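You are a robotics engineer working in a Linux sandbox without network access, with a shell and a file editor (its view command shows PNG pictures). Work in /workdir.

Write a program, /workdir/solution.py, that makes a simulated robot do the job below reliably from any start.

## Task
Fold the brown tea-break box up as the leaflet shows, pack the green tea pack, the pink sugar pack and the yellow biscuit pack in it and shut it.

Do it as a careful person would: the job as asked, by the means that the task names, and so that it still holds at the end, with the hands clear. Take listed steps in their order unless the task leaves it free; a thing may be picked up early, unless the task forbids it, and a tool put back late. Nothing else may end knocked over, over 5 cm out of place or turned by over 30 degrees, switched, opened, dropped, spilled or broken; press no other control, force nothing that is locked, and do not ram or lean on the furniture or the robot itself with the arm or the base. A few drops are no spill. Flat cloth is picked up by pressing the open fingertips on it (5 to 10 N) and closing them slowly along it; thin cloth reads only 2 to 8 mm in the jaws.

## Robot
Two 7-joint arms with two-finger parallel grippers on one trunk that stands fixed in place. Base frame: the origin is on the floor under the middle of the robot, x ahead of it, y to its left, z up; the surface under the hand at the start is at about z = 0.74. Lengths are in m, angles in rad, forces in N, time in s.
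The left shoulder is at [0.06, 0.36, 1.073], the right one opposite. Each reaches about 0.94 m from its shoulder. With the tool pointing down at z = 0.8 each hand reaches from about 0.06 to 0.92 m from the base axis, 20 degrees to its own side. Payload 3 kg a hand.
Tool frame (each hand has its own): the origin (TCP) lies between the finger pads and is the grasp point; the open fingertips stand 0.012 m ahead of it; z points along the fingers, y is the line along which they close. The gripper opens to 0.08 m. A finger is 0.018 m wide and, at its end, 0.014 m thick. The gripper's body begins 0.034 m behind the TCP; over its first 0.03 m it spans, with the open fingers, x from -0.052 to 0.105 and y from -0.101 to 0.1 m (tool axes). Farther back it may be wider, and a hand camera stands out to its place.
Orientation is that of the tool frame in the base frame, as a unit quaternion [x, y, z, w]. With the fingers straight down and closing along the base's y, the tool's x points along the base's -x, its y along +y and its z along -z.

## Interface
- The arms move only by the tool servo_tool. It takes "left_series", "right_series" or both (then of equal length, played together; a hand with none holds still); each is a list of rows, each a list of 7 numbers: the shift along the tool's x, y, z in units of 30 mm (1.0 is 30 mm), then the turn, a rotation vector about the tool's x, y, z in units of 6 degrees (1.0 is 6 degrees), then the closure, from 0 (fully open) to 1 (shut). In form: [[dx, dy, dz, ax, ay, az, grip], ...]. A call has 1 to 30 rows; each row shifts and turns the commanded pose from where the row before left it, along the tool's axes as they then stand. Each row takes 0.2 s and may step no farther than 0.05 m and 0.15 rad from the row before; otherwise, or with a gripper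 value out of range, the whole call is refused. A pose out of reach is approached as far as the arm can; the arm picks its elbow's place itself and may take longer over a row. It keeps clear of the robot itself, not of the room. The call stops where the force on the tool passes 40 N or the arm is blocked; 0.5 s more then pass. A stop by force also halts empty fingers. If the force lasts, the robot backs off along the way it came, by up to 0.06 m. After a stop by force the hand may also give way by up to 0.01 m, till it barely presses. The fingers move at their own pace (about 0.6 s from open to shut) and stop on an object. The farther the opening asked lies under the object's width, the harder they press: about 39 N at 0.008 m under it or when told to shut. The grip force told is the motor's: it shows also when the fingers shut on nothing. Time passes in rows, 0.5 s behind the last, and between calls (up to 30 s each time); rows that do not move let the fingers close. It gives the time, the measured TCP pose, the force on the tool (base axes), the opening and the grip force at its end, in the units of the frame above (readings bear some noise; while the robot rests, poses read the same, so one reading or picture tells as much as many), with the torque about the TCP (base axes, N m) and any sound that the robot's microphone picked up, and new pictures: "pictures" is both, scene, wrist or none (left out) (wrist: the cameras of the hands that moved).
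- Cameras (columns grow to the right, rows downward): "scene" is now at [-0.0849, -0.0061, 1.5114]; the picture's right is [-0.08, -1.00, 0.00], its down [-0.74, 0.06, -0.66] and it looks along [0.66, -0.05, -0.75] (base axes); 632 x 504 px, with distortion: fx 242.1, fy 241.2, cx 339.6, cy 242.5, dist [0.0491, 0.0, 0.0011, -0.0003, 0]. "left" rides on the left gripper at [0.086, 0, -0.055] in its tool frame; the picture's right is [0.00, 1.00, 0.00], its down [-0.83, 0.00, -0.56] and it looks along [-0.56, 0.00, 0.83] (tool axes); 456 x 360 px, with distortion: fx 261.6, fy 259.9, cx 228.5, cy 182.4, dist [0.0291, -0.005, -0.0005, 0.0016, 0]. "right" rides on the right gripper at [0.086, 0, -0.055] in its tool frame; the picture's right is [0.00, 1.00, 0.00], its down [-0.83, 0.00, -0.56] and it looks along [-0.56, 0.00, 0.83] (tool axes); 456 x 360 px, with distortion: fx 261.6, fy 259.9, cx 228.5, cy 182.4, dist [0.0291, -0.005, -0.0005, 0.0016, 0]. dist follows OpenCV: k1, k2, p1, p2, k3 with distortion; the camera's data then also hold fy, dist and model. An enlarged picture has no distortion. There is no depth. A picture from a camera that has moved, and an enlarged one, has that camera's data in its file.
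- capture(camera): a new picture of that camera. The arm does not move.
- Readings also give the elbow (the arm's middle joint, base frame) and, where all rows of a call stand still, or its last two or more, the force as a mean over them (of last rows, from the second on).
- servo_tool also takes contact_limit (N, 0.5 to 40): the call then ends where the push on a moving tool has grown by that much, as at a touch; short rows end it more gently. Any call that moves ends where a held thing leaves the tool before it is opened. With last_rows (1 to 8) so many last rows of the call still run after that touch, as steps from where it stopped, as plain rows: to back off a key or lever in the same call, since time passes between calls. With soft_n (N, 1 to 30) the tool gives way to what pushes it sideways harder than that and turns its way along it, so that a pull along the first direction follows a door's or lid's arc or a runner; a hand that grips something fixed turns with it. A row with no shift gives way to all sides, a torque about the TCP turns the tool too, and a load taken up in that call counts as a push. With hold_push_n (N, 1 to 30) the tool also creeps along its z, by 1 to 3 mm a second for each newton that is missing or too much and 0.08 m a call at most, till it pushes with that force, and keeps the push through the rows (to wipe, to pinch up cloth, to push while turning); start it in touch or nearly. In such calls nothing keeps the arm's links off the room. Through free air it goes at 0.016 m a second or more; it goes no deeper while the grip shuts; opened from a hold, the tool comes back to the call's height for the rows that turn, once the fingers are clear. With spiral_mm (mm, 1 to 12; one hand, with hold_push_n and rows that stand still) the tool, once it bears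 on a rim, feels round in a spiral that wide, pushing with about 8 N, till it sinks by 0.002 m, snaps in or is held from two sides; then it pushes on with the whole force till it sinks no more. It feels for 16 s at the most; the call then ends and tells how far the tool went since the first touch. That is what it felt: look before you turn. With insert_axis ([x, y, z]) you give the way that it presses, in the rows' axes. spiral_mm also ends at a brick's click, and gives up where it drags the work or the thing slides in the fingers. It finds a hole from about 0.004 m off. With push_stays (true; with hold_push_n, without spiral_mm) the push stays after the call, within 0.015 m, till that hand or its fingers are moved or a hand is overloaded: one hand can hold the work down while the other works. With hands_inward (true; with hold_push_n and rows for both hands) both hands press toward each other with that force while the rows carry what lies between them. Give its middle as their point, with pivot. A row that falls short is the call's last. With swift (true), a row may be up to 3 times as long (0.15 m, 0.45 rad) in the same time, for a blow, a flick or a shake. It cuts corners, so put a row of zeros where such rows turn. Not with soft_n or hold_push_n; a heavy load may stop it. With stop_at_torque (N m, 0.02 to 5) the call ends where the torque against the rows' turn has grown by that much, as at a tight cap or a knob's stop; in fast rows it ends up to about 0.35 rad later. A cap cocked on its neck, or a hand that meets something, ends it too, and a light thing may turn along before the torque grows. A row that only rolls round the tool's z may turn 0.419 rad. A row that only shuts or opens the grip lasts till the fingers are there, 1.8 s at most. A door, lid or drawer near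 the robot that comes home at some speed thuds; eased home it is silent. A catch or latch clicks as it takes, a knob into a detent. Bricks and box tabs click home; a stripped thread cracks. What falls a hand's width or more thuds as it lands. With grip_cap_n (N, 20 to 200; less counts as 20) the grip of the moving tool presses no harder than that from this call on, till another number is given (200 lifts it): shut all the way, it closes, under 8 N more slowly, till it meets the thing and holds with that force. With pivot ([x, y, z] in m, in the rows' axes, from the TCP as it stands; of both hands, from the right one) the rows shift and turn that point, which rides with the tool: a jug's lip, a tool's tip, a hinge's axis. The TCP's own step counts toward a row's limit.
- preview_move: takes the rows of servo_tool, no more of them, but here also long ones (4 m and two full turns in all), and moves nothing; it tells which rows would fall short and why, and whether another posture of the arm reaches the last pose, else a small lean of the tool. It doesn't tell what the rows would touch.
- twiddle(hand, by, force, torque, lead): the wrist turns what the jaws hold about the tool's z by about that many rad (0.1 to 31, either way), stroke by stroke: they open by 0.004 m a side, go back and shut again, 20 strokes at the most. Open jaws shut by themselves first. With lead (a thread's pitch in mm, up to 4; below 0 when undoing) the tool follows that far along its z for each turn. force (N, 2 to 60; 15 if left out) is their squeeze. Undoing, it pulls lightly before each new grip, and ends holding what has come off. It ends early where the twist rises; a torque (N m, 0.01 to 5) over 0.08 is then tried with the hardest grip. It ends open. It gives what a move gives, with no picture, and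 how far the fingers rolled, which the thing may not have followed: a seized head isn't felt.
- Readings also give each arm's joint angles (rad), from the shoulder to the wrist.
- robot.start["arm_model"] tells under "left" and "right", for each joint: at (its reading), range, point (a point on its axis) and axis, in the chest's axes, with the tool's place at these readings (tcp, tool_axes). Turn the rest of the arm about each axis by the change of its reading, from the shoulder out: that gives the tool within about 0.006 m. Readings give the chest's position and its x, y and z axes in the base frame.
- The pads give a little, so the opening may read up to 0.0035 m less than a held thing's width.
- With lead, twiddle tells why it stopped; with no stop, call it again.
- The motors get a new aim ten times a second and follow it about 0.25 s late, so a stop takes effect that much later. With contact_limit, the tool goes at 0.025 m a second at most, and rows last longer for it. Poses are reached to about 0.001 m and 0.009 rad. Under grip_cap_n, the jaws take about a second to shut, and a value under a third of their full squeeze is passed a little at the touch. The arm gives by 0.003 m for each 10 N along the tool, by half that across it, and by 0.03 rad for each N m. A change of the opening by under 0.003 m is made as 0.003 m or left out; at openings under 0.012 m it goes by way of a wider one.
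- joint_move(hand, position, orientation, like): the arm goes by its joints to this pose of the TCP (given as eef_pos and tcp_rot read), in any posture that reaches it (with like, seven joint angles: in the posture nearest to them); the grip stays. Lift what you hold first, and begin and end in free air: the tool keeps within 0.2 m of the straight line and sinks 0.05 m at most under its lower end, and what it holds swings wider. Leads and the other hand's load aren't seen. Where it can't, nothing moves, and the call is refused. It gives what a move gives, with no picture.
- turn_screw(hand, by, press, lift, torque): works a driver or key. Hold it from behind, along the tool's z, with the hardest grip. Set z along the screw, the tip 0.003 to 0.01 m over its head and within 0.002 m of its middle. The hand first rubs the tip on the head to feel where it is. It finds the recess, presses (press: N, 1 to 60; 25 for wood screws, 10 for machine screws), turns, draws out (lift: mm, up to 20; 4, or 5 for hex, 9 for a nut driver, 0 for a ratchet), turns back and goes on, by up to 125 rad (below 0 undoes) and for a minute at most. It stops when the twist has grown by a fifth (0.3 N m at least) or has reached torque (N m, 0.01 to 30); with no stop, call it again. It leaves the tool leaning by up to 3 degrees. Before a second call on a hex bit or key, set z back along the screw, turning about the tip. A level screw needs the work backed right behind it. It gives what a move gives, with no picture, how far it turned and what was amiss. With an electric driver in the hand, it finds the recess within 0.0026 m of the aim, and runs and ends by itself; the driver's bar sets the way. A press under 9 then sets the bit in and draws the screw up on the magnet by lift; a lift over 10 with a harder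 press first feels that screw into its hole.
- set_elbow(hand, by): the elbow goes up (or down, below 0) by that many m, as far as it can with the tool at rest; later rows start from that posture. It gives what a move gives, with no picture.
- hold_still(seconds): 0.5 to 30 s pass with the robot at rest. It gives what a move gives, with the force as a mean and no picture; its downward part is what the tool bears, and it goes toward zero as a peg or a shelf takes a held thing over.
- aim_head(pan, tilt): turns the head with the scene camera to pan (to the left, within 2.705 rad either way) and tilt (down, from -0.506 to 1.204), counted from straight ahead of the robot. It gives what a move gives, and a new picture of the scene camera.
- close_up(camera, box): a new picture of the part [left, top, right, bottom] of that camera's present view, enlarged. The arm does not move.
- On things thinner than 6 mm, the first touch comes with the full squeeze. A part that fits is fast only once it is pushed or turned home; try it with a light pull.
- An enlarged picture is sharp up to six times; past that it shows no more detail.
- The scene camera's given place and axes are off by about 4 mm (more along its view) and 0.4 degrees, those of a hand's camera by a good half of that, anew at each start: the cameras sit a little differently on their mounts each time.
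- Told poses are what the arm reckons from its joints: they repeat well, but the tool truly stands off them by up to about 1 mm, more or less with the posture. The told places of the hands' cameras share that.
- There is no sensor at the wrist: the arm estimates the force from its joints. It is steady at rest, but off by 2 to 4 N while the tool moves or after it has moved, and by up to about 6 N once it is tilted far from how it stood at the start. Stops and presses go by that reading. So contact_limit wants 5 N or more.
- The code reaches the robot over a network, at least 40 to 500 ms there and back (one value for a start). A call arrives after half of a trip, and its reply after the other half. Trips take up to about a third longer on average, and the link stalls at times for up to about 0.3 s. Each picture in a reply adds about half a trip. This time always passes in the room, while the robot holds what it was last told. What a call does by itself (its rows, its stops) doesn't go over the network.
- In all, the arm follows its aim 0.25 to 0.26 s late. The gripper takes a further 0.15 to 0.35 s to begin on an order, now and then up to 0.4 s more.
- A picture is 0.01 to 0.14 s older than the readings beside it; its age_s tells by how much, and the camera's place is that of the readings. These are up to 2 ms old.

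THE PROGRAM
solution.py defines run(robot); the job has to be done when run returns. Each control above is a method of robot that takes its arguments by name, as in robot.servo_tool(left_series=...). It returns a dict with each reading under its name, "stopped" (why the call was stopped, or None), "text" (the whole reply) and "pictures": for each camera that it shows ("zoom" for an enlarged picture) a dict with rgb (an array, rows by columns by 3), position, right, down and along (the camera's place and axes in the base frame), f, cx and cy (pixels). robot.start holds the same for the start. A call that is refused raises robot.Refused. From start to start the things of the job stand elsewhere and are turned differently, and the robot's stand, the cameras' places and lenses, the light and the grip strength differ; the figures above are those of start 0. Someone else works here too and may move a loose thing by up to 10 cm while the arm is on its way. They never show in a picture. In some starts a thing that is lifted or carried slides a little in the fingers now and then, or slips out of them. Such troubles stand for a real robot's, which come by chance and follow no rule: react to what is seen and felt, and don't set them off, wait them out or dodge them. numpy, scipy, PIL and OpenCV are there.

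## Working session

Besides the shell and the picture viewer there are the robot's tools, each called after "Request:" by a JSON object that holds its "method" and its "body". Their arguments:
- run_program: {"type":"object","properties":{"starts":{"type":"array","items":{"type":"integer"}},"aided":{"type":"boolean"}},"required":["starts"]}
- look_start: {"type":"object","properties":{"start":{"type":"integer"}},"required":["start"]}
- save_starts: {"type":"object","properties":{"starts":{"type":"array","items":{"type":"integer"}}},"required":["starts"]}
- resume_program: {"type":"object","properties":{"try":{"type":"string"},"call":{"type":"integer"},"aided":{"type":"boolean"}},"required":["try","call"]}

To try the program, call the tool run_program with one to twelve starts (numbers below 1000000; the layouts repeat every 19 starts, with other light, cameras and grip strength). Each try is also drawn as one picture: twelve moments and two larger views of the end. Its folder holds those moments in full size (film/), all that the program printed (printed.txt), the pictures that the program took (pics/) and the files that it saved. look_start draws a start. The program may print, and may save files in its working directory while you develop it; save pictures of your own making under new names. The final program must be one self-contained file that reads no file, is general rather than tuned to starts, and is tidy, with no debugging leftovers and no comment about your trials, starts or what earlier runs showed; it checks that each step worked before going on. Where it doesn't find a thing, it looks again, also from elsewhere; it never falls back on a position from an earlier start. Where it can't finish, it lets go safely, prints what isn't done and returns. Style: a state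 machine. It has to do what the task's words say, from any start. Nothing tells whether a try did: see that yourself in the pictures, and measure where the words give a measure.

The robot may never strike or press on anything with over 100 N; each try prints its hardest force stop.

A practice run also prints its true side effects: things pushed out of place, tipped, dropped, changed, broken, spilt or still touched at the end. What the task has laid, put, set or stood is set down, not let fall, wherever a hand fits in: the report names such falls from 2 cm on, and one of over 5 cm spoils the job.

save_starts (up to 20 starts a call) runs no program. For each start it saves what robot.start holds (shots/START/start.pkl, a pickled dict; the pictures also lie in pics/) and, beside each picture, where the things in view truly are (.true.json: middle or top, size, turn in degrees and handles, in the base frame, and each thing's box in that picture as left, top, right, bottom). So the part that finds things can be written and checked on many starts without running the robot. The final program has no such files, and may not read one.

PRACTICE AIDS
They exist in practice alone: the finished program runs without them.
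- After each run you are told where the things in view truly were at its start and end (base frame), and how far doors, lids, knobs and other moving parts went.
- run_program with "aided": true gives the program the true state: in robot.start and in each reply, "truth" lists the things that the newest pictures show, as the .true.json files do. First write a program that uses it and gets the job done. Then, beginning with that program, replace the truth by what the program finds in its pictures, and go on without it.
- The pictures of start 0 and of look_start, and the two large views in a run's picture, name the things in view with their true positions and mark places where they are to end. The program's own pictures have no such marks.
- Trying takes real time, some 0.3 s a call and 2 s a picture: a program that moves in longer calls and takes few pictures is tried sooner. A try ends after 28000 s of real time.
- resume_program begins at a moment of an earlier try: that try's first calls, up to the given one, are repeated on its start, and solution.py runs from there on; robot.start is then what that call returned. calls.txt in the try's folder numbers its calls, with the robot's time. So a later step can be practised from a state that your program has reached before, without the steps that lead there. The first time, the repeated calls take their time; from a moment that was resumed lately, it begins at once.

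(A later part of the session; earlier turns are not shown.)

Request:
{"method": "run_program", "body": {"starts": [19,20,22,25,26,28,30,31,33,34,37,27], "aided": true}}

```text
start 19: the program ran to its end; ended at 733 s after 422 calls; force stops 0; side effects: none; picture: runs/090_start19/film.png
truly, at the start (base frame, m): brown tea-break box middle [0.573, 0.054, 0.741], turned -91.0 degrees; green tea pack middle [0.779, 0.271, 0.749], turned 152.0 degrees; brown tea-break box inside top [0.577, 0.054, 0.743], turned -91.0 degrees; pink sugar pack middle [0.674, -0.353, 0.748], turned 28.0 degrees; yellow biscuit pack middle [0.517, -0.256, 0.749], turned -128.0 degrees; brown tea-break box left back ear middle [0.664, 0.178, 0.741], turned to 0.0 degrees (shut 90.0, open 0.0); brown tea-break box left wall top middle [0.576, 0.224, 0.741], turned to 0.0 degrees (shut 90.0, open 0.0); brown tea-break box left inner wall middle [0.576, 0.258, 0.741], turned to 0.0 degrees (shut 90.0, open 0.0); brown tea-break box left outer wall middle [0.575, 0.189, 0.741], turned to -0.0 degrees (shut 90.0, open 0.0); brown tea-break box right inner wall middle [0.57, -0.15, 0.741], turned to 0.0 degrees (shut 90.0, open 0.0); brown tea-break box left lid wing middle [0.755, 0.166, 0.741], turned to 0.0 degrees (shut 90.0, open 0.0); brown tea-break box right wall top middle [0.57, -0.116, 0.741], turned to 0.0 degrees (shut 90.0, open 0.0); brown tea-break box right back ear middle [0.66, -0.074, 0.741], turned to 0.0 degrees (shut 90.0, open 0.0); brown tea-break box right outer wall middle [0.571, -0.081, 0.741], turned to -0.0 degrees (shut 90.0, open 0.0); brown tea-break box left front ear middle [0.486, 0.181, 0.741], turned to -0.0 degrees (shut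 90.0, open 0.0); brown tea-break box back wall middle [0.664, 0.052, 0.741], turned to -0.0 degrees (shut 90.0, open 0.0)
truly, at the end (base frame, m): brown tea-break box middle [0.524, 0.001, 0.741], turned -91.0 degrees; brown tea-break box left wall top middle [0.526, 0.101, 0.805], turned to 80.1 degrees (shut 90.0, open 0.0); brown tea-break box right wall top middle [0.522, -0.099, 0.804], turned to 93.7 degrees (shut 90.0, open 0.0); brown tea-break box left front ear middle [0.493, 0.102, 0.772], turned to 89.5 degrees (shut 90.0, open 0.0); brown tea-break box left outer wall middle [0.526, 0.104, 0.773], turned to 89.6 degrees (shut 90.0, open 0.0); brown tea-break box right front ear middle [0.489, -0.099, 0.772], turned to 89.5 degrees (shut 90.0, open 0.0); brown tea-break box right outer wall middle [0.522, -0.103, 0.773], turned to 89.6 degrees (shut 90.0, open 0.0); brown tea-break box left inner wall middle [0.526, 0.097, 0.775], turned to 99.2 degrees (shut 90.0, open 0.0); brown tea-break box left lid wing middle [0.526, 0.093, 0.779], turned to 89.1 degrees (shut 90.0, open 0.0); brown tea-break box right inner wall middle [0.522, -0.095, 0.773], turned to 85.6 degrees (shut 90.0, open 0.0); brown tea-break box right lid wing middle [0.523, -0.091, 0.779], turned to 89.0 degrees (shut 90.0, open 0.0); thumb nut middle [0.675, 0.6, 0.747], turned -90.0 degrees; brown tea-break box lid middle [0.524, 0.001, 0.802], turned to 91.5 degrees (shut 90.0, open 0.0); brown tea-break box front wall middle [0.464, 0.002, 0.773], turned to 89.3 degrees (shut 90.0, open 0.0); brown tea-break box tuck flap middle [0.468, 0.002, 0.772], turned to 88.1 degrees (shut 90.0, open 0.0)
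truly, parts that move: brown tea-break box left back ear turns from 90 (shut) to 0 (open) degrees: 0 at the start, -73.4 to 148.3 on the way, 89.6 at the end; brown tea-break box left wall top turns from 90 (shut) to 0 (open) degrees: 0 at the start, -0.6 to 98.6 on the way, 80.1 at the end; brown tea-break box left inner wall turns from 90 (shut) to 0 (open) degrees: 0 at the start, -0.2 to 111.9 on the way, 99.2 at the end; brown tea-break box left outer wall turns from 90 (shut) to 0 (open) degrees: -0 at the start, -1.3 to 90.4 on the way, 89.6 at the end; brown tea-break box right inner wall turns from 90 (shut) to 0 (open) degrees: 0 at the start, 0 to 109.7 on the way, 85.6 at the end; brown tea-break box left lid wing turns from 90 (shut) to 0 (open) degrees: 0 at the start, 0 to 143 on the way, 89.1 at the end; brown tea-break box right wall top turns from 90 (shut) to 0 (open) degrees: 0 at the start, 0 to 99.2 on the way, 93.7 at the end; brown tea-break box right back ear turns from 90 (shut) to 0 (open) degrees: 0 at the start, -73.4 to 146.3 on the way, 89.5 at the end

start 20: the program ran to its end; ended at 754 s after 420 calls; force stops 0; side effects: none; picture: runs/090_start20/film.png
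truly, at the start (base frame, m): brown tea-break box middle [0.456, 0.022, 0.741], turned -88.0 degrees; green tea pack middle [0.764, 0.262, 0.749], turned 165.0 degrees; brown tea-break box inside top [0.46, 0.022, 0.743], turned -88.0 degrees; pink sugar pack middle [0.527, -0.311, 0.748], turned -104.0 degrees; yellow biscuit pack middle [0.62, -0.225, 0.749], turned 92.0 degrees; brown tea-break box left lid wing middle [0.633, 0.142, 0.741], turned to 0.0 degrees (shut 90.0, open 0.0); brown tea-break box left back ear middle [0.541, 0.15, 0.741], turned to 0.0 degrees (shut 90.0, open 0.0); brown tea-break box right inner wall middle [0.462, -0.182, 0.741], turned to 0.0 degrees (shut 90.0, open 0.0); cup sign middle [0.666, 0.515, 0.795], turned -90.0 degrees; brown tea-break box left inner wall middle [0.45, 0.226, 0.741], turned to 0.0 degrees (shut 90.0, open 0.0); brown tea-break box left wall top middle [0.451, 0.191, 0.741], turned to 0.0 degrees (shut 90.0, open 0.0); brown tea-break box right wall top middle [0.461, -0.148, 0.741], turned to 0.0 degrees (shut 90.0, open 0.0); brown tea-break box left outer wall middle [0.452, 0.157, 0.741], turned to -0.0 degrees (shut 90.0, open 0.0); brown tea-break box right outer wall middle [0.46, -0.113, 0.741], turned to -0.0 degrees (shut 90.0, open 0.0); drain funnel middle [0.765, 0.515, 0.778], turned -90.0 degrees; thumb nut middle [0.575, 0.52, 0.747], turned -90.0 degrees
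truly, at the end (base frame, m): brown tea-break box middle [0.522, -0.001, 0.741], turned -90.0 degrees; thumb nut middle [0.575, 0.52, 0.747], turned -90.0 degrees; cup sign middle [0.666, 0.515, 0.795], turned -90.0 degrees; thumb nut middle [0.575, 0.6, 0.747], turned -90.0 degrees; brown tea-break box right wall top middle [0.521, -0.101, 0.805], turned to 80.5 degrees (shut 90.0, open 0.0); brown tea-break box left wall top middle [0.523, 0.099, 0.805], turned to 80.7 degrees (shut 90.0, open 0.0); brown tea-break box right front ear middle [0.488, -0.101, 0.772], turned to 89.5 degrees (shut 90.0, open 0.0); brown tea-break box left front ear middle [0.49, 0.1, 0.772], turned to 89.5 degrees (shut 90.0, open 0.0); brown tea-break box right outer wall middle [0.521, -0.104, 0.773], turned to 89.6 degrees (shut 90.0, open 0.0); brown tea-break box left outer wall middle [0.523, 0.103, 0.773], turned to 89.6 degrees (shut 90.0, open 0.0); brown tea-break box right inner wall middle [0.521, -0.097, 0.775], turned to 98.7 degrees (shut 90.0, open 0.0); brown tea-break box right lid wing middle [0.522, -0.093, 0.779], turned to 89.1 degrees (shut 90.0, open 0.0); brown tea-break box left inner wall middle [0.523, 0.096, 0.775], turned to 98.5 degrees (shut 90.0, open 0.0); brown tea-break box left lid wing middle [0.524, 0.092, 0.779], turned to 89.1 degrees (shut 90.0, open 0.0); strainer middle [0.665, 0.615, 0.752], turned -90.0 degrees; brown tea-break box lid middle [0.523, -0.001, 0.802], turned to 91.1 degrees (shut 90.0, open 0.0)
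truly, parts that move: brown tea-break box left lid wing turns from 90 (shut) to 0 (open) degrees: 0 at the start, 0 to 140.2 on the way, 89.1 at the end; brown tea-break box left back ear turns from 90 (shut) to 0 (open) degrees: 0 at the start, -75 to 146.2 on the way, 89.6 at the end; brown tea-break box right inner wall turns from 90 (shut) to 0 (open) degrees: 0 at the start, 0 to 108.4 on the way, 98.7 at the end; brown tea-break box left inner wall turns from 90 (shut) to 0 (open) degrees: 0 at the start, -0.3 to 110 on the way, 98.5 at the end; brown tea-break box left wall top turns from 90 (shut) to 0 (open) degrees: 0 at the start, -0.6 to 98.4 on the way, 80.7 at the end; brown tea-break box right wall top turns from 90 (shut) to 0 (open) degrees: 0 at the start, 0 to 98 on the way, 80.5 at the end; brown tea-break box left outer wall turns from 90 (shut) to 0 (open) degrees: -0 at the start, -1.2 to 90.4 on the way, 89.6 at the end; brown tea-break box right outer wall turns from 90 (shut) to 0 (open) degrees: -0 at the start, -1.1 to 90.4 on the way, 89.6 at the end

start 22: the program ran to its end; ended at 831 s after 436 calls; force stops 0; side effects: none; picture: runs/090_start22/film.png
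truly, at the start (base frame, m): brown tea-break box middle [0.419, -0.13, 0.741], turned -73.0 degrees; green tea pack middle [0.444, 0.196, 0.749], turned -1.0 degrees; brown tea-break box inside top [0.423, -0.129, 0.743], turned -73.0 degrees; pink sugar pack middle [0.538, -0.447, 0.748], turned 158.0 degrees; yellow biscuit pack middle [0.374, -0.449, 0.749], turned 27.0 degrees; brown tea-break box right inner wall middle [0.477, -0.325, 0.741], turned to 0.0 degrees (shut 90.0, open 0.0); brown tea-break box right wall top middle [0.467, -0.293, 0.741], turned to 0.0 degrees (shut 90.0, open 0.0); brown tea-break box right front ear middle [0.369, -0.276, 0.741], turned to -0.0 degrees (shut 90.0, open 0.0); brown tea-break box right outer wall middle [0.457, -0.259, 0.741], turned to -0.0 degrees (shut 90.0, open 0.0); brown tea-break box left lid wing middle [0.559, 0.032, 0.741], turned to 0.0 degrees (shut 90.0, open 0.0); brown tea-break box lid middle [0.591, -0.079, 0.741], turned to -0.0 degrees (shut 90.0, open 0.0); brown tea-break box right back ear middle [0.54, -0.225, 0.741], turned to 0.0 degrees (shut 90.0, open 0.0); brown tea-break box left back ear middle [0.468, 0.017, 0.741], turned to 0.0 degrees (shut 90.0, open 0.0); brown tea-break box back wall middle [0.506, -0.104, 0.741], turned to -0.0 degrees (shut 90.0, open 0.0); brown tea-break box tuck flap middle [0.673, -0.054, 0.741], turned to -0.0 degrees (shut 90.0, open 0.0); brown tea-break box front wall middle [0.332, -0.155, 0.741], turned to 0.0 degrees (shut 90.0, open 0.0)
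truly, at the end (base frame, m): brown tea-break box middle [0.526, 0.002, 0.741], turned -91.0 degrees; thumb nut middle [0.525, 0.42, 0.747], turned -90.0 degrees; cup sign middle [0.616, 0.415, 0.795], turned -90.0 degrees; thumb nut middle [0.525, 0.5, 0.747], turned -90.0 degrees; strainer middle [0.615, 0.515, 0.752], turned -90.0 degrees; drain funnel middle [0.715, 0.415, 0.778], turned -90.0 degrees; brown tea-break box left wall top middle [0.527, 0.103, 0.805], turned to 80.4 degrees (shut 90.0, open 0.0); brown tea-break box right wall top middle [0.524, -0.098, 0.805], turned to 82.0 degrees (shut 90.0, open 0.0); brown tea-break box left front ear middle [0.494, 0.103, 0.772], turned to 89.5 degrees (shut 90.0, open 0.0); brown tea-break box left outer wall middle [0.527, 0.106, 0.773], turned to 89.6 degrees (shut 90.0, open 0.0); brown tea-break box right front ear middle [0.491, -0.097, 0.772], turned to 89.5 degrees (shut 90.0, open 0.0); brown tea-break box right outer wall middle [0.524, -0.101, 0.773], turned to 89.6 degrees (shut 90.0, open 0.0); brown tea-break box left inner wall middle [0.527, 0.099, 0.775], turned to 98.9 degrees (shut 90.0, open 0.0); brown tea-break box left lid wing middle [0.528, 0.095, 0.779], turned to 89.1 degrees (shut 90.0, open 0.0); brown tea-break box right inner wall middle [0.524, -0.094, 0.774], turned to 97.2 degrees (shut 90.0, open 0.0); brown tea-break box right lid wing middle [0.525, -0.09, 0.779], turned to 89.1 degrees (shut 90.0, open 0.0)
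truly, parts that move: brown tea-break box right inner wall turns from 90 (shut) to 0 (open) degrees: 0 at the start, -0.1 to 108.2 on the way, 97.2 at the end; brown tea-break box right wall top turns from 90 (shut) to 0 (open) degrees: 0 at the start, -0.1 to 98.5 on the way, 82 at the end; brown tea-break box right front ear turns from 90 (shut) to 0 (open) degrees: -0 at the start, -0 to 153.1 on the way, 89.5 at the end; brown tea-break box right outer wall turns from 90 (shut) to 0 (open) degrees: -0 at the start, -1 to 90.3 on the way, 89.6 at the end; brown tea-break box left lid wing turns from 90 (shut) to 0 (open) degrees: 0 at the start, 0 to 140.8 on the way, 89.1 at the end; brown tea-break box lid turns from 90 (shut) to 0 (open) degrees: -0 at the start, -26.8 to 91.4 on the way, 91.4 at the end; brown tea-break box right back ear turns from 90 (shut) to 0 (open) degrees: 0 at the start, -74.4 to 141.7 on the way, 89.5 at the end; brown tea-break box left back ear turns from 90 (shut) to 0 (open) degrees: 0 at the start, -74.4 to 144.4 on the way, 89.5 at the end

start 25: the program ran to its end; ended at 756 s after 414 calls; force stops 0; side effects: none; picture: runs/090_start25/film.png
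truly, at the start (base frame, m): brown tea-break box middle [0.394, -0.005, 0.741], turned -85.0 degrees; green tea pack middle [0.71, 0.245, 0.749], turned -83.0 degrees; brown tea-break box inside top [0.398, -0.004, 0.743], turned -85.0 degrees; pink sugar pack middle [0.711, -0.276, 0.748], turned 158.0 degrees; yellow biscuit pack middle [0.508, -0.4, 0.749], turned 91.0 degrees; brown tea-break box left back ear middle [0.471, 0.129, 0.741], turned to 0.0 degrees (shut 90.0, open 0.0); brown tea-break box left lid wing middle [0.563, 0.126, 0.741], turned to 0.0 degrees (shut 90.0, open 0.0); brown tea-break box back wall middle [0.484, 0.003, 0.741], turned to -0.0 degrees (shut 90.0, open 0.0); brown tea-break box left outer wall middle [0.382, 0.13, 0.741], turned to -0.0 degrees (shut 90.0, open 0.0); brown tea-break box lid middle [0.572, 0.011, 0.741], turned to -0.0 degrees (shut 90.0, open 0.0); brown tea-break box left wall top middle [0.379, 0.165, 0.741], turned to 0.0 degrees (shut 90.0, open 0.0); brown tea-break box left inner wall middle [0.376, 0.199, 0.741], turned to 0.0 degrees (shut 90.0, open 0.0); brown tea-break box tuck flap middle [0.657, 0.019, 0.741], turned to -0.0 degrees (shut 90.0, open 0.0); brown tea-break box right inner wall middle [0.412, -0.208, 0.741], turned to 0.0 degrees (shut 90.0, open 0.0); brown tea-break box left front ear middle [0.294, 0.113, 0.741], turned to -0.0 degrees (shut 90.0, open 0.0); brown tea-break box right lid wing middle [0.583, -0.104, 0.741], turned to 0.0 degrees (shut 90.0, open 0.0)
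truly, at the end (base frame, m): brown tea-break box middle [0.524, 0.0, 0.741], turned -90.0 degrees; thumb nut middle [0.525, 0.52, 0.747], turned -90.0 degrees; cup sign middle [0.616, 0.515, 0.795], turned -90.0 degrees; thumb nut middle [0.525, 0.6, 0.747], turned -90.0 degrees; brown tea-break box right wall top middle [0.523, -0.1, 0.805], turned to 81.3 degrees (shut 90.0, open 0.0); brown tea-break box left wall top middle [0.524, 0.1, 0.805], turned to 87.3 degrees (shut 90.0, open 0.0); strainer middle [0.615, 0.615, 0.752], turned -90.0 degrees; brown tea-break box left front ear middle [0.491, 0.1, 0.772], turned to 89.5 degrees (shut 90.0, open 0.0); brown tea-break box right front ear middle [0.49, -0.1, 0.772], turned to 89.5 degrees (shut 90.0, open 0.0); brown tea-break box right outer wall middle [0.523, -0.103, 0.773], turned to 89.6 degrees (shut 90.0, open 0.0); brown tea-break box left outer wall middle [0.524, 0.104, 0.773], turned to 89.6 degrees (shut 90.0, open 0.0); brown tea-break box right inner wall middle [0.523, -0.096, 0.775], turned to 98.0 degrees (shut 90.0, open 0.0); brown tea-break box left inner wall middle [0.524, 0.096, 0.774], turned to 92.0 degrees (shut 90.0, open 0.0); brown tea-break box right lid wing middle [0.524, -0.092, 0.779], turned to 89.1 degrees (shut 90.0, open 0.0); brown tea-break box left lid wing middle [0.525, 0.092, 0.779], turned to 89.1 degrees (shut 90.0, open 0.0); drain bottle middle [0.715, 0.615, 0.8], turned -90.0 degrees
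truly, parts that move: brown tea-break box left back ear turns from 90 (shut) to 0 (open) degrees: 0 at the start, -74.7 to 140.7 on the way, 89.5 at the end; brown tea-break box left lid wing turns from 90 (shut) to 0 (open) degrees: 0 at the start, 0 to 139.5 on the way, 89.1 at the end; brown tea-break box back wall turns from 90 (shut) to 0 (open) degrees: -0 at the start, -0 to 161.2 on the way, 90.9 at the end; brown tea-break box left outer wall turns from 90 (shut) to 0 (open) degrees: -0 at the start, -1.4 to 90.4 on the way, 89.6 at the end; brown tea-break box lid turns from 90 (shut) to 0 (open) degrees: -0 at the start, -26.3 to 91.4 on the way, 91.4 at the end; brown tea-break box left wall top turns from 90 (shut) to 0 (open) degrees: 0 at the start, -0.6 to 93.8 on the way, 87.3 at the end; brown tea-break box left inner wall turns from 90 (shut) to 0 (open) degrees: 0 at the start, 0 to 110.1 on the way, 92 at the end; brown tea-break box tuck flap turns from 90 (shut) to 0 (open) degrees: -0 at the start, -1.4 to 117.9 on the way, 88.2 at the end

start 26: the program ran to its end; ended at 864 s after 421 calls; force stops 1, the hardest at 40 N; side effects: none; picture: runs/090_start26/film.png
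truly, at the start (base frame, m): brown tea-break box middle [0.403, -0.091, 0.741], turned -91.0 degrees; green tea pack middle [0.505, 0.258, 0.749], turned 9.0 degrees; brown tea-break box inside top [0.407, -0.091, 0.743], turned -91.0 degrees; pink sugar pack middle [0.535, -0.33, 0.748], turned -87.0 degrees; yellow biscuit pack middle [0.377, -0.51, 0.749], turned -22.0 degrees; brown tea-break box left back ear middle [0.494, 0.034, 0.741], turned to 0.0 degrees (shut 90.0, open 0.0); brown tea-break box left lid wing middle [0.585, 0.022, 0.741], turned to 0.0 degrees (shut 90.0, open 0.0); brown tea-break box right inner wall middle [0.401, -0.295, 0.741], turned to 0.0 degrees (shut 90.0, open 0.0); brown tea-break box left outer wall middle [0.405, 0.044, 0.741], turned to -0.0 degrees (shut 90.0, open 0.0); brown tea-break box back wall middle [0.494, -0.092, 0.741], turned to -0.0 degrees (shut 90.0, open 0.0); brown tea-break box left wall top middle [0.405, 0.079, 0.741], turned to 0.0 degrees (shut 90.0, open 0.0); brown tea-break box lid middle [0.583, -0.094, 0.741], turned to -0.0 degrees (shut 90.0, open 0.0); brown tea-break box right wall top middle [0.401, -0.261, 0.741], turned to 0.0 degrees (shut 90.0, open 0.0); brown tea-break box left inner wall middle [0.406, 0.113, 0.741], turned to 0.0 degrees (shut 90.0, open 0.0); brown tea-break box right outer wall middle [0.401, -0.226, 0.741], turned to -0.0 degrees (shut 90.0, open 0.0); brown tea-break box tuck flap middle [0.668, -0.095, 0.741], turned to -0.0 degrees (shut 90.0, open 0.0)
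truly, at the end (base frame, m): brown tea-break box middle [0.48, 0.001, 0.741], turned -90.0 degrees; cup sign middle [0.566, 0.415, 0.795], turned -90.0 degrees; thumb nut middle [0.475, 0.42, 0.747], turned -90.0 degrees; thumb nut middle [0.475, 0.5, 0.747], turned -90.0 degrees; strainer middle [0.565, 0.515, 0.752], turned -90.0 degrees; drain funnel middle [0.665, 0.415, 0.778], turned -90.0 degrees; drain bottle middle [0.665, 0.515, 0.8], turned -90.0 degrees; brown tea-break box left wall top middle [0.48, 0.101, 0.805], turned to 81.5 degrees (shut 90.0, open 0.0); brown tea-break box right wall top middle [0.479, -0.1, 0.805], turned to 81.5 degrees (shut 90.0, open 0.0); brown tea-break box left outer wall middle [0.48, 0.104, 0.773], turned to 89.6 degrees (shut 90.0, open 0.0); brown tea-break box right outer wall middle [0.479, -0.103, 0.773], turned to 89.6 degrees (shut 90.0, open 0.0); brown tea-break box left front ear middle [0.447, 0.101, 0.772], turned to 89.5 degrees (shut 90.0, open 0.0); brown tea-break box right front ear middle [0.446, -0.099, 0.772], turned to 89.5 degrees (shut 90.0, open 0.0); brown tea-break box left inner wall middle [0.48, 0.097, 0.775], turned to 97.8 degrees (shut 90.0, open 0.0); brown tea-break box left lid wing middle [0.481, 0.093, 0.779], turned to 89.1 degrees (shut 90.0, open 0.0); brown tea-break box right inner wall middle [0.479, -0.096, 0.775], turned to 97.7 degrees (shut 90.0, open 0.0)
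truly, parts that move: brown tea-break box left back ear turns from 90 (shut) to 0 (open) degrees: 0 at the start, -68.9 to 144.7 on the way, 89.5 at the end; brown tea-break box left lid wing turns from 90 (shut) to 0 (open) degrees: 0 at the start, 0 to 140.9 on the way, 89.1 at the end; brown tea-break box right inner wall turns from 90 (shut) to 0 (open) degrees: 0 at the start, 0 to 105.8 on the way, 97.7 at the end; brown tea-break box left outer wall turns from 90 (shut) to 0 (open) degrees: -0 at the start, -1.6 to 90.3 on the way, 89.6 at the end; brown tea-break box back wall turns from 90 (shut) to 0 (open) degrees: -0 at the start, -0 to 159.3 on the way, 90.8 at the end; brown tea-break box left wall top turns from 90 (shut) to 0 (open) degrees: 0 at the start, -0.8 to 97.8 on the way, 81.5 at the end; brown tea-break box lid turns from 90 (shut) to 0 (open) degrees: -0 at the start, -27.1 to 91.5 on the way, 91.5 at the end; brown tea-break box right wall top turns from 90 (shut) to 0 (open) degrees: 0 at the start, 0 to 98.4 on the way, 81.5 at the end

start 28: the program ran to its end; ended at 752 s after 412 calls; force stops 0; side effects: none; picture: runs/090_start28/film.png
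truly, at the start (base frame, m): brown tea-break box middle [0.465, 0.035, 0.741], turned -118.0 degrees; green tea pack middle [0.514, 0.337, 0.749], turned 45.0 degrees; brown tea-break box inside top [0.468, 0.033, 0.743], turned -118.0 degrees; pink sugar pack middle [0.681, -0.284, 0.748], turned 160.0 degrees; yellow biscuit pack middle [0.434, -0.364, 0.749], turned 32.0 degrees; brown tea-break box right lid wing middle [0.569, -0.152, 0.741], turned to 0.0 degrees (shut 90.0, open 0.0); brown tea-break box right back ear middle [0.483, -0.119, 0.741], turned to 0.0 degrees (shut 90.0, open 0.0); brown tea-break box left inner wall middle [0.562, 0.214, 0.741], turned to 0.0 degrees (shut 90.0, open 0.0); brown tea-break box right inner wall middle [0.368, -0.145, 0.741], turned to 0.0 degrees (shut 90.0, open 0.0); brown tea-break box left wall top middle [0.546, 0.184, 0.741], turned to 0.0 degrees (shut 90.0, open 0.0); brown tea-break box right wall top middle [0.384, -0.115, 0.741], turned to 0.0 degrees (shut 90.0, open 0.0); brown tea-break box left back ear middle [0.603, 0.103, 0.741], turned to 0.0 degrees (shut 90.0, open 0.0); brown tea-break box left outer wall middle [0.529, 0.154, 0.741], turned to -0.0 degrees (shut 90.0, open 0.0); brown tea-break box right outer wall middle [0.401, -0.084, 0.741], turned to -0.0 degrees (shut 90.0, open 0.0); brown tea-break box left lid wing middle [0.678, 0.051, 0.741], turned to 0.0 degrees (shut 90.0, open 0.0); brown tea-break box lid middle [0.623, -0.051, 0.741], turned to -0.0 degrees (shut 90.0, open 0.0)
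truly, at the end (base frame, m): brown tea-break box middle [0.524, 0.001, 0.741], turned -91.0 degrees; thumb nut middle [0.575, 0.52, 0.747], turned -90.0 degrees; cup sign middle [0.666, 0.515, 0.795], turned -90.0 degrees; thumb nut middle [0.575, 0.6, 0.747], turned -90.0 degrees; brown tea-break box left wall top middle [0.525, 0.101, 0.805], turned to 87.3 degrees (shut 90.0, open 0.0); brown tea-break box right wall top middle [0.524, -0.099, 0.804], turned to 93.8 degrees (shut 90.0, open 0.0); brown tea-break box left front ear middle [0.492, 0.101, 0.772], turned to 89.5 degrees (shut 90.0, open 0.0); brown tea-break box left outer wall middle [0.525, 0.105, 0.773], turned to 89.6 degrees (shut 90.0, open 0.0); brown tea-break box right front ear middle [0.491, -0.099, 0.772], turned to 89.5 degrees (shut 90.0, open 0.0); brown tea-break box right outer wall middle [0.524, -0.102, 0.773], turned to 89.6 degrees (shut 90.0, open 0.0); brown tea-break box left inner wall middle [0.525, 0.097, 0.774], turned to 92.0 degrees (shut 90.0, open 0.0); brown tea-break box left lid wing middle [0.526, 0.093, 0.779], turned to 89.1 degrees (shut 90.0, open 0.0); brown tea-break box right inner wall middle [0.524, -0.095, 0.773], turned to 85.5 degrees (shut 90.0, open 0.0); brown tea-break box right lid wing middle [0.525, -0.091, 0.779], turned to 89.0 degrees (shut 90.0, open 0.0); strainer middle [0.665, 0.615, 0.752], turned -90.0 degrees; brown tea-break box lid middle [0.525, 0.001, 0.802], turned to 91.5 degrees (shut 90.0, open 0.0)
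truly, parts that move: brown tea-break box right lid wing turns from 90 (shut) to 0 (open) degrees: 0 at the start, 0 to 136.5 on the way, 89 at the end; brown tea-break box right back ear turns from 90 (shut) to 0 (open) degrees: 0 at the start, -74.2 to 143.6 on the way, 89.5 at the end; brown tea-break box left inner wall turns from 90 (shut) to 0 (open) degrees: 0 at the start, -0.2 to 108.8 on the way, 92 at the end; brown tea-break box right inner wall turns from 90 (shut) to 0 (open) degrees: 0 at the start, 0 to 109.1 on the way, 85.5 at the end; brown tea-break box left wall top turns from 90 (shut) to 0 (open) degrees: 0 at the start, -0.6 to 97.8 on the way, 87.3 at the end; brown tea-break box right wall top turns from 90 (shut) to 0 (open) degrees: 0 at the start, 0 to 99.3 on the way, 93.8 at the end; brown tea-break box left back ear turns from 90 (shut) to 0 (open) degrees: 0 at the start, -74.2 to 142.6 on the way, 89.5 at the end; brown tea-break box left outer wall turns from 90 (shut) to 0 (open) degrees: -0 at the start, -1.8 to 90.2 on the way, 89.6 at the end

start 30: the program ran to its end; ended at 903 s after 463 calls; force stops 1, the hardest at 40 N; side effects: none; picture: runs/090_start30/film.png
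truly, at the start (base frame, m): brown tea-break box middle [0.51, -0.074, 0.741], turned -72.0 degrees; green tea pack middle [0.558, 0.268, 0.749], turned -17.0 degrees; brown tea-break box inside top [0.514, -0.072, 0.743], turned -72.0 degrees; pink sugar pack middle [0.596, -0.395, 0.748], turned -33.0 degrees; yellow biscuit pack middle [0.424, -0.356, 0.749], turned -88.0 degrees; brown tea-break box left back ear middle [0.556, 0.074, 0.741], turned to 0.0 degrees (shut 90.0, open 0.0); brown tea-break box left lid wing middle [0.646, 0.091, 0.741], turned to 0.0 degrees (shut 90.0, open 0.0); brown tea-break box left inner wall middle [0.448, 0.121, 0.741], turned to 0.0 degrees (shut 90.0, open 0.0); brown tea-break box left wall top middle [0.458, 0.088, 0.741], turned to 0.0 degrees (shut 90.0, open 0.0); brown tea-break box right inner wall middle [0.572, -0.268, 0.741], turned to 0.0 degrees (shut 90.0, open 0.0); brown tea-break box left outer wall middle [0.469, 0.055, 0.741], turned to -0.0 degrees (shut 90.0, open 0.0); brown tea-break box right wall top middle [0.562, -0.235, 0.741], turned to 0.0 degrees (shut 90.0, open 0.0); brown tea-break box right front ear middle [0.464, -0.221, 0.741], turned to -0.0 degrees (shut 90.0, open 0.0); brown tea-break box right outer wall middle [0.551, -0.202, 0.741], turned to -0.0 degrees (shut 90.0, open 0.0); brown tea-break box back wall middle [0.596, -0.046, 0.741], turned to -0.0 degrees (shut 90.0, open 0.0); brown tea-break box lid middle [0.681, -0.019, 0.741], turned to -0.0 degrees (shut 90.0, open 0.0)
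truly, at the end (base frame, m): brown tea-break box middle [0.523, 0.001, 0.741], turned -91.0 degrees; thumb nut middle [0.575, 0.52, 0.747], turned -90.0 degrees; cup sign middle [0.666, 0.515, 0.795], turned -90.0 degrees; thumb nut middle [0.575, 0.6, 0.747], turned -90.0 degrees; brown tea-break box left wall top middle [0.524, 0.101, 0.805], turned to 80.6 degrees (shut 90.0, open 0.0); brown tea-break box right wall top middle [0.522, -0.1, 0.804], turned to 93.8 degrees (shut 90.0, open 0.0); brown tea-break box left front ear middle [0.491, 0.101, 0.772], turned to 89.5 degrees (shut 90.0, open 0.0); brown tea-break box right front ear middle [0.489, -0.099, 0.772], turned to 89.5 degrees (shut 90.0, open 0.0); brown tea-break box left outer wall middle [0.524, 0.104, 0.773], turned to 89.6 degrees (shut 90.0, open 0.0); brown tea-break box right outer wall middle [0.522, -0.103, 0.773], turned to 89.6 degrees (shut 90.0, open 0.0); brown tea-break box left inner wall middle [0.524, 0.097, 0.775], turned to 98.7 degrees (shut 90.0, open 0.0); brown tea-break box right inner wall middle [0.522, -0.096, 0.773], turned to 85.5 degrees (shut 90.0, open 0.0); brown tea-break box left lid wing middle [0.525, 0.093, 0.779], turned to 89.1 degrees (shut 90.0, open 0.0); brown tea-break box right lid wing middle [0.523, -0.092, 0.779], turned to 89.0 degrees (shut 90.0, open 0.0); strainer middle [0.665, 0.615, 0.752], turned -90.0 degrees; brown tea-break box lid middle [0.524, 0.001, 0.802], turned to 91.4 degrees (shut 90.0, open 0.0)
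truly, parts that move: brown tea-break box left back ear turns from 90 (shut) to 0 (open) degrees: 0 at the start, -73.8 to 147.2 on the way, 89.6 at the end; brown tea-break box left lid wing turns from 90 (shut) to 0 (open) degrees: 0 at the start, 0 to 141.3 on the way, 89.1 at the end; brown tea-break box left inner wall turns from 90 (shut) to 0 (open) degrees: 0 at the start, -0.2 to 108.9 on the way, 98.7 at the end; brown tea-break box left wall top turns from 90 (shut) to 0 (open) degrees: 0 at the start, -0.6 to 98 on the way, 80.6 at the end; brown tea-break box right inner wall turns from 90 (shut) to 0 (open) degrees: 0 at the start, 0 to 107.1 on the way, 85.5 at the end; brown tea-break box left outer wall turns from 90 (shut) to 0 (open) degrees: -0 at the start, -1.3 to 90.3 on the way, 89.6 at the end; brown tea-break box right wall top turns from 90 (shut) to 0 (open) degrees: 0 at the start, 0 to 98.2 on the way, 93.8 at the end; brown tea-break box right front ear turns from 90 (shut) to 0 (open) degrees: -0 at the start, -0 to 153 on the way, 89.5 at the end

start 31: the program ran to its end; ended at 816 s after 403 calls; force stops 1, the hardest at 40 N; side effects: none; picture: runs/090_start31/film.png
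truly, at the start (base frame, m): brown tea-break box middle [0.427, -0.144, 0.741], turned -127.0 degrees; green tea pack middle [0.665, 0.224, 0.749], turned 97.0 degrees; brown tea-break box inside top [0.43, -0.147, 0.743], turned -127.0 degrees; pink sugar pack middle [0.526, -0.462, 0.748], turned 160.0 degrees; yellow biscuit pack middle [0.399, -0.417, 0.749], turned 112.0 degrees; brown tea-break box right lid wing middle [0.5, -0.346, 0.741], turned to 0.0 degrees (shut 90.0, open 0.0); brown tea-break box right back ear middle [0.421, -0.299, 0.741], turned to 0.0 degrees (shut 90.0, open 0.0); brown tea-break box left front ear middle [0.433, 0.01, 0.741], turned to -0.0 degrees (shut 90.0, open 0.0); brown tea-break box tuck flap middle [0.637, -0.305, 0.741], turned to -0.0 degrees (shut 90.0, open 0.0); brown tea-break box lid middle [0.569, -0.254, 0.741], turned to -0.0 degrees (shut 90.0, open 0.0); brown tea-break box right inner wall middle [0.303, -0.306, 0.741], turned to 0.0 degrees (shut 90.0, open 0.0); brown tea-break box right wall top middle [0.324, -0.279, 0.741], turned to 0.0 degrees (shut 90.0, open 0.0); brown tea-break box left outer wall middle [0.509, -0.037, 0.741], turned to -0.0 degrees (shut 90.0, open 0.0); brown tea-break box left wall top middle [0.53, -0.01, 0.741], turned to 0.0 degrees (shut 90.0, open 0.0); brown tea-break box left inner wall middle [0.551, 0.018, 0.741], turned to 0.0 degrees (shut 90.0, open 0.0); brown tea-break box front wall middle [0.355, -0.09, 0.741], turned to 0.0 degrees (shut 90.0, open 0.0)
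truly, at the end (base frame, m): brown tea-break box middle [0.5, -0.001, 0.741], turned -91.0 degrees; cup sign middle [0.566, 0.465, 0.795], turned -90.0 degrees; thumb nut middle [0.475, 0.47, 0.747], turned -90.0 degrees; thumb nut middle [0.475, 0.55, 0.747], turned -90.0 degrees; drain funnel middle [0.665, 0.465, 0.778], turned -90.0 degrees; strainer middle [0.565, 0.565, 0.752], turned -90.0 degrees; drain bottle middle [0.665, 0.565, 0.8], turned -90.0 degrees; brown tea-break box right wall top middle [0.499, -0.101, 0.805], turned to 80.7 degrees (shut 90.0, open 0.0); brown tea-break box left wall top middle [0.502, 0.099, 0.805], turned to 87.0 degrees (shut 90.0, open 0.0); brown tea-break box right outer wall middle [0.499, -0.104, 0.773], turned to 89.6 degrees (shut 90.0, open 0.0); brown tea-break box right front ear middle [0.466, -0.1, 0.772], turned to 89.5 degrees (shut 90.0, open 0.0); brown tea-break box left front ear middle [0.469, 0.1, 0.772], turned to 89.5 degrees (shut 90.0, open 0.0); brown tea-break box left outer wall middle [0.502, 0.103, 0.773], turned to 89.6 degrees (shut 90.0, open 0.0); brown tea-break box right inner wall middle [0.499, -0.097, 0.775], turned to 98.5 degrees (shut 90.0, open 0.0); brown tea-break box right lid wing middle [0.5, -0.093, 0.779], turned to 89.1 degrees (shut 90.0, open 0.0); brown tea-break box left inner wall middle [0.502, 0.096, 0.774], turned to 92.4 degrees (shut 90.0, open 0.0)
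truly, parts that move: brown tea-break box right lid wing turns from 90 (shut) to 0 (open) degrees: 0 at the start, 0 to 140.4 on the way, 89.1 at the end; brown tea-break box right back ear turns from 90 (shut) to 0 (open) degrees: 0 at the start, -69.2 to 149.5 on the way, 89.5 at the end; brown tea-break box left front ear turns from 90 (shut) to 0 (open) degrees: -0 at the start, -0 to 152.6 on the way, 89.5 at the end; brown tea-break box tuck flap turns from 90 (shut) to 0 (open) degrees: -0 at the start, -0.8 to 120.2 on the way, 88.1 at the end; brown tea-break box lid turns from 90 (shut) to 0 (open) degrees: -0 at the start, -25.9 to 91.5 on the way, 91.5 at the end; brown tea-break box right inner wall turns from 90 (shut) to 0 (open) degrees: 0 at the start, 0 to 109.8 on the way, 98.5 at the end; brown tea-break box right wall top turns from 90 (shut) to 0 (open) degrees: 0 at the start, 0 to 99.4 on the way, 80.7 at the end; brown tea-break box left outer wall turns from 90 (shut) to 0 (open) degrees: -0 at the start, -1.5 to 90.1 on the way, 89.6 at the end

start 33: the program ran to its end; ended at 118 s after 94 calls; force stops 1, the hardest at 40 N; side effects: tea mailer back is still touched; picture: runs/090_start33/film.png
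truly, at the start (base frame, m): brown tea-break box middle [0.418, 0.055, 0.741], turned -85.0 degrees; green tea pack middle [0.668, 0.279, 0.749], turned 6.0 degrees; brown tea-break box inside top [0.422, 0.055, 0.743], turned -85.0 degrees; pink sugar pack middle [0.383, -0.297, 0.748], turned -133.0 degrees; yellow biscuit pack middle [0.415, -0.468, 0.749], turned 91.0 degrees; brown tea-break box left lid wing middle [0.588, 0.185, 0.741], turned to 0.0 degrees (shut 90.0, open 0.0); brown tea-break box right inner wall middle [0.436, -0.149, 0.741], turned to 0.0 degrees (shut 90.0, open 0.0); brown tea-break box right wall top middle [0.433, -0.114, 0.741], turned to 0.0 degrees (shut 90.0, open 0.0); brown tea-break box lid middle [0.597, 0.07, 0.741], turned to -0.0 degrees (shut 90.0, open 0.0); brown tea-break box tuck flap middle [0.682, 0.078, 0.741], turned to -0.0 degrees (shut 90.0, open 0.0); brown tea-break box left back ear middle [0.496, 0.188, 0.741], turned to 0.0 degrees (shut 90.0, open 0.0); brown tea-break box right outer wall middle [0.43, -0.08, 0.741], turned to -0.0 degrees (shut 90.0, open 0.0); brown tea-break box back wall middle [0.509, 0.063, 0.741], turned to -0.0 degrees (shut 90.0, open 0.0); brown tea-break box right back ear middle [0.518, -0.063, 0.741], turned to 0.0 degrees (shut 90.0, open 0.0); brown tea-break box right front ear middle [0.34, -0.079, 0.741], turned to -0.0 degrees (shut 90.0, open 0.0); brown tea-break box right lid wing middle [0.608, -0.045, 0.741], turned to 0.0 degrees (shut 90.0, open 0.0)
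truly, at the end (base frame, m): brown tea-break box middle [0.419, 0.054, 0.742], turned -85.0 degrees; green tea pack middle [0.668, 0.279, 0.749], turned 6.0 degrees; brown tea-break box inside top [0.423, 0.054, 0.743], turned -85.0 degrees; pink sugar pack middle [0.377, -0.329, 0.748], turned -180.0 degrees; yellow biscuit pack middle [0.415, -0.468, 0.749], turned 91.0 degrees; brown tea-break box back wall middle [0.509, 0.062, 0.741], turned to -0.0 degrees (shut 90.0, open 0.0); brown tea-break box lid middle [0.598, 0.07, 0.742], turned to 0.1 degrees (shut 90.0, open 0.0); brown tea-break box front wall middle [0.329, 0.046, 0.742], turned to 0.9 degrees (shut 90.0, open 0.0); brown tea-break box left back ear middle [0.497, 0.188, 0.742], turned to 0.1 degrees (shut 90.0, open 0.0); brown tea-break box right front ear middle [0.341, -0.08, 0.742], turned to -0.0 degrees (shut 90.0, open 0.0); brown tea-break box left lid wing middle [0.588, 0.185, 0.742], turned to 0.2 degrees (shut 90.0, open 0.0); brown tea-break box right outer wall middle [0.431, -0.08, 0.742], turned to 0.4 degrees (shut 90.0, open 0.0); brown tea-break box right back ear middle [0.519, -0.064, 0.742], turned to 0.1 degrees (shut 90.0, open 0.0); brown tea-break box left outer wall middle [0.407, 0.188, 0.742], turned to 0.4 degrees (shut 90.0, open 0.0); brown tea-break box right lid wing middle [0.608, -0.045, 0.742], turned to 0.1 degrees (shut 90.0, open 0.0); brown tea-break box tuck flap middle [0.683, 0.077, 0.742], turned to -0.0 degrees (shut 90.0, open 0.0)
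truly, parts that move: brown tea-break box left lid wing turns from 90 (shut) to 0 (open) degrees: 0 at the start, 0 to 0.2 on the way, 0.2 at the end; brown tea-break box right inner wall turns from 90 (shut) to 0 (open) degrees: 0 at the start, 0 to 0 on the way, -0 at the end; brown tea-break box right wall top turns from 90 (shut) to 0 (open) degrees: 0 at the start, 0 to 0 on the way, -0 at the end; brown tea-break box lid turns from 90 (shut) to 0 (open) degrees: -0 at the start, -0 to 0.1 on the way, 0.1 at the end; brown tea-break box tuck flap turns from 90 (shut) to 0 (open) degrees: -0 at the start, -0 to -0 on the way, -0 at the end; brown tea-break box left back ear turns from 90 (shut) to 0 (open) degrees: 0 at the start, 0 to 0.1 on the way, 0.1 at the end; brown tea-break box right outer wall turns from 90 (shut) to 0 (open) degrees: -0 at the start, -0 to 0.5 on the way, 0.4 at the end; brown tea-break box back wall turns from 90 (shut) to 0 (open) degrees: -0 at the start, -0 to 6.2 on the way, -0 at the end

start 34: the program ran to its end; ended at 761 s after 425 calls; force stops 0; side effects: none; picture: runs/090_start34/film.png
truly, at the start (base frame, m): brown tea-break box middle [0.461, 0.006, 0.741], turned -99.0 degrees; green tea pack middle [0.719, 0.225, 0.749], turned -133.0 degrees; brown tea-break box inside top [0.464, 0.005, 0.743], turned -99.0 degrees; pink sugar pack middle [0.602, -0.294, 0.748], turned 31.0 degrees; yellow biscuit pack middle [0.426, -0.328, 0.749], turned -164.0 degrees; brown tea-break box left outer wall middle [0.482, 0.139, 0.741], turned to -0.0 degrees (shut 90.0, open 0.0); brown tea-break box left wall top middle [0.487, 0.174, 0.741], turned to 0.0 degrees (shut 90.0, open 0.0); brown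 tea-break box left inner wall middle [0.493, 0.208, 0.741], turned to 0.0 degrees (shut 90.0, open 0.0); brown tea-break box left back ear middle [0.569, 0.116, 0.741], turned to 0.0 degrees (shut 90.0, open 0.0); brown tea-break box left front ear middle [0.392, 0.145, 0.741], turned to -0.0 degrees (shut 90.0, open 0.0); brown tea-break box back wall middle [0.55, -0.008, 0.741], turned to -0.0 degrees (shut 90.0, open 0.0); brown tea-break box left lid wing middle [0.657, 0.091, 0.741], turned to 0.0 degrees (shut 90.0, open 0.0); brown tea-break box front wall middle [0.371, 0.02, 0.741], turned to 0.0 degrees (shut 90.0, open 0.0); brown tea-break box lid middle [0.638, -0.022, 0.741], turned to -0.0 degrees (shut 90.0, open 0.0); brown tea-break box right lid wing middle [0.62, -0.136, 0.741], turned to 0.0 degrees (shut 90.0, open 0.0); brown tea-break box right back ear middle [0.529, -0.133, 0.741], turned to 0.0 degrees (shut 90.0, open 0.0)
truly, at the end (base frame, m): brown tea-break box middle [0.523, 0.002, 0.741], turned -91.0 degrees; thumb nut middle [0.575, 0.52, 0.747], turned -90.0 degrees; cup sign middle [0.666, 0.515, 0.795], turned -90.0 degrees; thumb nut middle [0.575, 0.6, 0.747], turned -90.0 degrees; brown tea-break box left wall top middle [0.524, 0.102, 0.805], turned to 82.2 degrees (shut 90.0, open 0.0); brown tea-break box right wall top middle [0.522, -0.099, 0.804], turned to 93.7 degrees (shut 90.0, open 0.0); brown tea-break box left front ear middle [0.491, 0.102, 0.772], turned to 89.5 degrees (shut 90.0, open 0.0); brown tea-break box left outer wall middle [0.524, 0.105, 0.773], turned to 89.6 degrees (shut 90.0, open 0.0); brown tea-break box right front ear middle [0.489, -0.098, 0.772], turned to 89.5 degrees (shut 90.0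, open 0.0); brown tea-break box right outer wall middle [0.522, -0.102, 0.773], turned to 89.6 degrees (shut 90.0, open 0.0); brown tea-break box left inner wall middle [0.524, 0.098, 0.774], turned to 97.1 degrees (shut 90.0, open 0.0); brown tea-break box left lid wing middle [0.525, 0.094, 0.779], turned to 89.1 degrees (shut 90.0, open 0.0); brown tea-break box right inner wall middle [0.522, -0.095, 0.773], turned to 85.6 degrees (shut 90.0, open 0.0); brown tea-break box right lid wing middle [0.523, -0.091, 0.779], turned to 89.0 degrees (shut 90.0, open 0.0); strainer middle [0.665, 0.615, 0.752], turned -90.0 degrees; brown tea-break box lid middle [0.524, 0.002, 0.802], turned to 91.3 degrees (shut 90.0, open 0.0)
truly, parts that move: brown tea-break box left outer wall turns from 90 (shut) to 0 (open) degrees: -0 at the start, -1.7 to 90 on the way, 89.6 at the end; brown tea-break box left wall top turns from 90 (shut) to 0 (open) degrees: 0 at the start, -0.6 to 98.3 on the way, 82.2 at the end; brown tea-break box left inner wall turns from 90 (shut) to 0 (open) degrees: 0 at the start, -0.2 to 110 on the way, 97.1 at the end; brown tea-break box left back ear turns from 90 (shut) to 0 (open) degrees: 0 at the start, -73.8 to 145.1 on the way, 89.5 at the end; brown tea-break box left front ear turns from 90 (shut) to 0 (open) degrees: -0 at the start, -0 to 154.2 on the way, 89.5 at the end; brown tea-break box back wall turns from 90 (shut) to 0 (open) degrees: -0 at the start, -0 to 160.9 on the way, 91 at the end; brown tea-break box left lid wing turns from 90 (shut) to 0 (open) degrees: 0 at the start, 0 to 141.4 on the way, 89.1 at the end; brown tea-break box front wall turns from 90 (shut) to 0 (open) degrees: 0 at the start, -0.1 to 119.7 on the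 way, 89.2 at the end

start 37: the program ran to its end; ended at 716 s after 403 calls; force stops 0; side effects: none; picture: runs/090_start37/film.png
truly, at the start (base frame, m): brown tea-break box middle [0.567, 0.023, 0.741], turned -106.0 degrees; green tea pack middle [0.753, 0.263, 0.749], turned -86.0 degrees; brown tea-break box inside top [0.571, 0.022, 0.743], turned -106.0 degrees; pink sugar pack middle [0.767, -0.322, 0.748], turned 16.0 degrees; yellow biscuit pack middle [0.54, -0.338, 0.749], turned 170.0 degrees; brown tea-break box left front ear middle [0.515, 0.169, 0.741], turned to -0.0 degrees (shut 90.0, open 0.0); brown tea-break box left outer wall middle [0.603, 0.153, 0.741], turned to -0.0 degrees (shut 90.0, open 0.0); brown tea-break box left wall top middle [0.613, 0.187, 0.741], turned to 0.0 degrees (shut 90.0, open 0.0); brown tea-break box left inner wall middle [0.622, 0.22, 0.741], turned to 0.0 degrees (shut 90.0, open 0.0); brown tea-break box front wall middle [0.48, 0.047, 0.741], turned to 0.0 degrees (shut 90.0, open 0.0); brown tea-break box left back ear middle [0.687, 0.12, 0.741], turned to 0.0 degrees (shut 90.0, open 0.0); brown tea-break box back wall middle [0.654, -0.001, 0.741], turned to -0.0 degrees (shut 90.0, open 0.0); brown tea-break box left lid wing middle [0.771, 0.085, 0.741], turned to 0.0 degrees (shut 90.0, open 0.0); brown tea-break box right front ear middle [0.447, -0.074, 0.741], turned to -0.0 degrees (shut 90.0, open 0.0); brown tea-break box right inner wall middle [0.512, -0.174, 0.741], turned to 0.0 degrees (shut 90.0, open 0.0); brown tea-break box right outer wall middle [0.53, -0.107, 0.741], turned to -0.0 degrees (shut 90.0, open 0.0)
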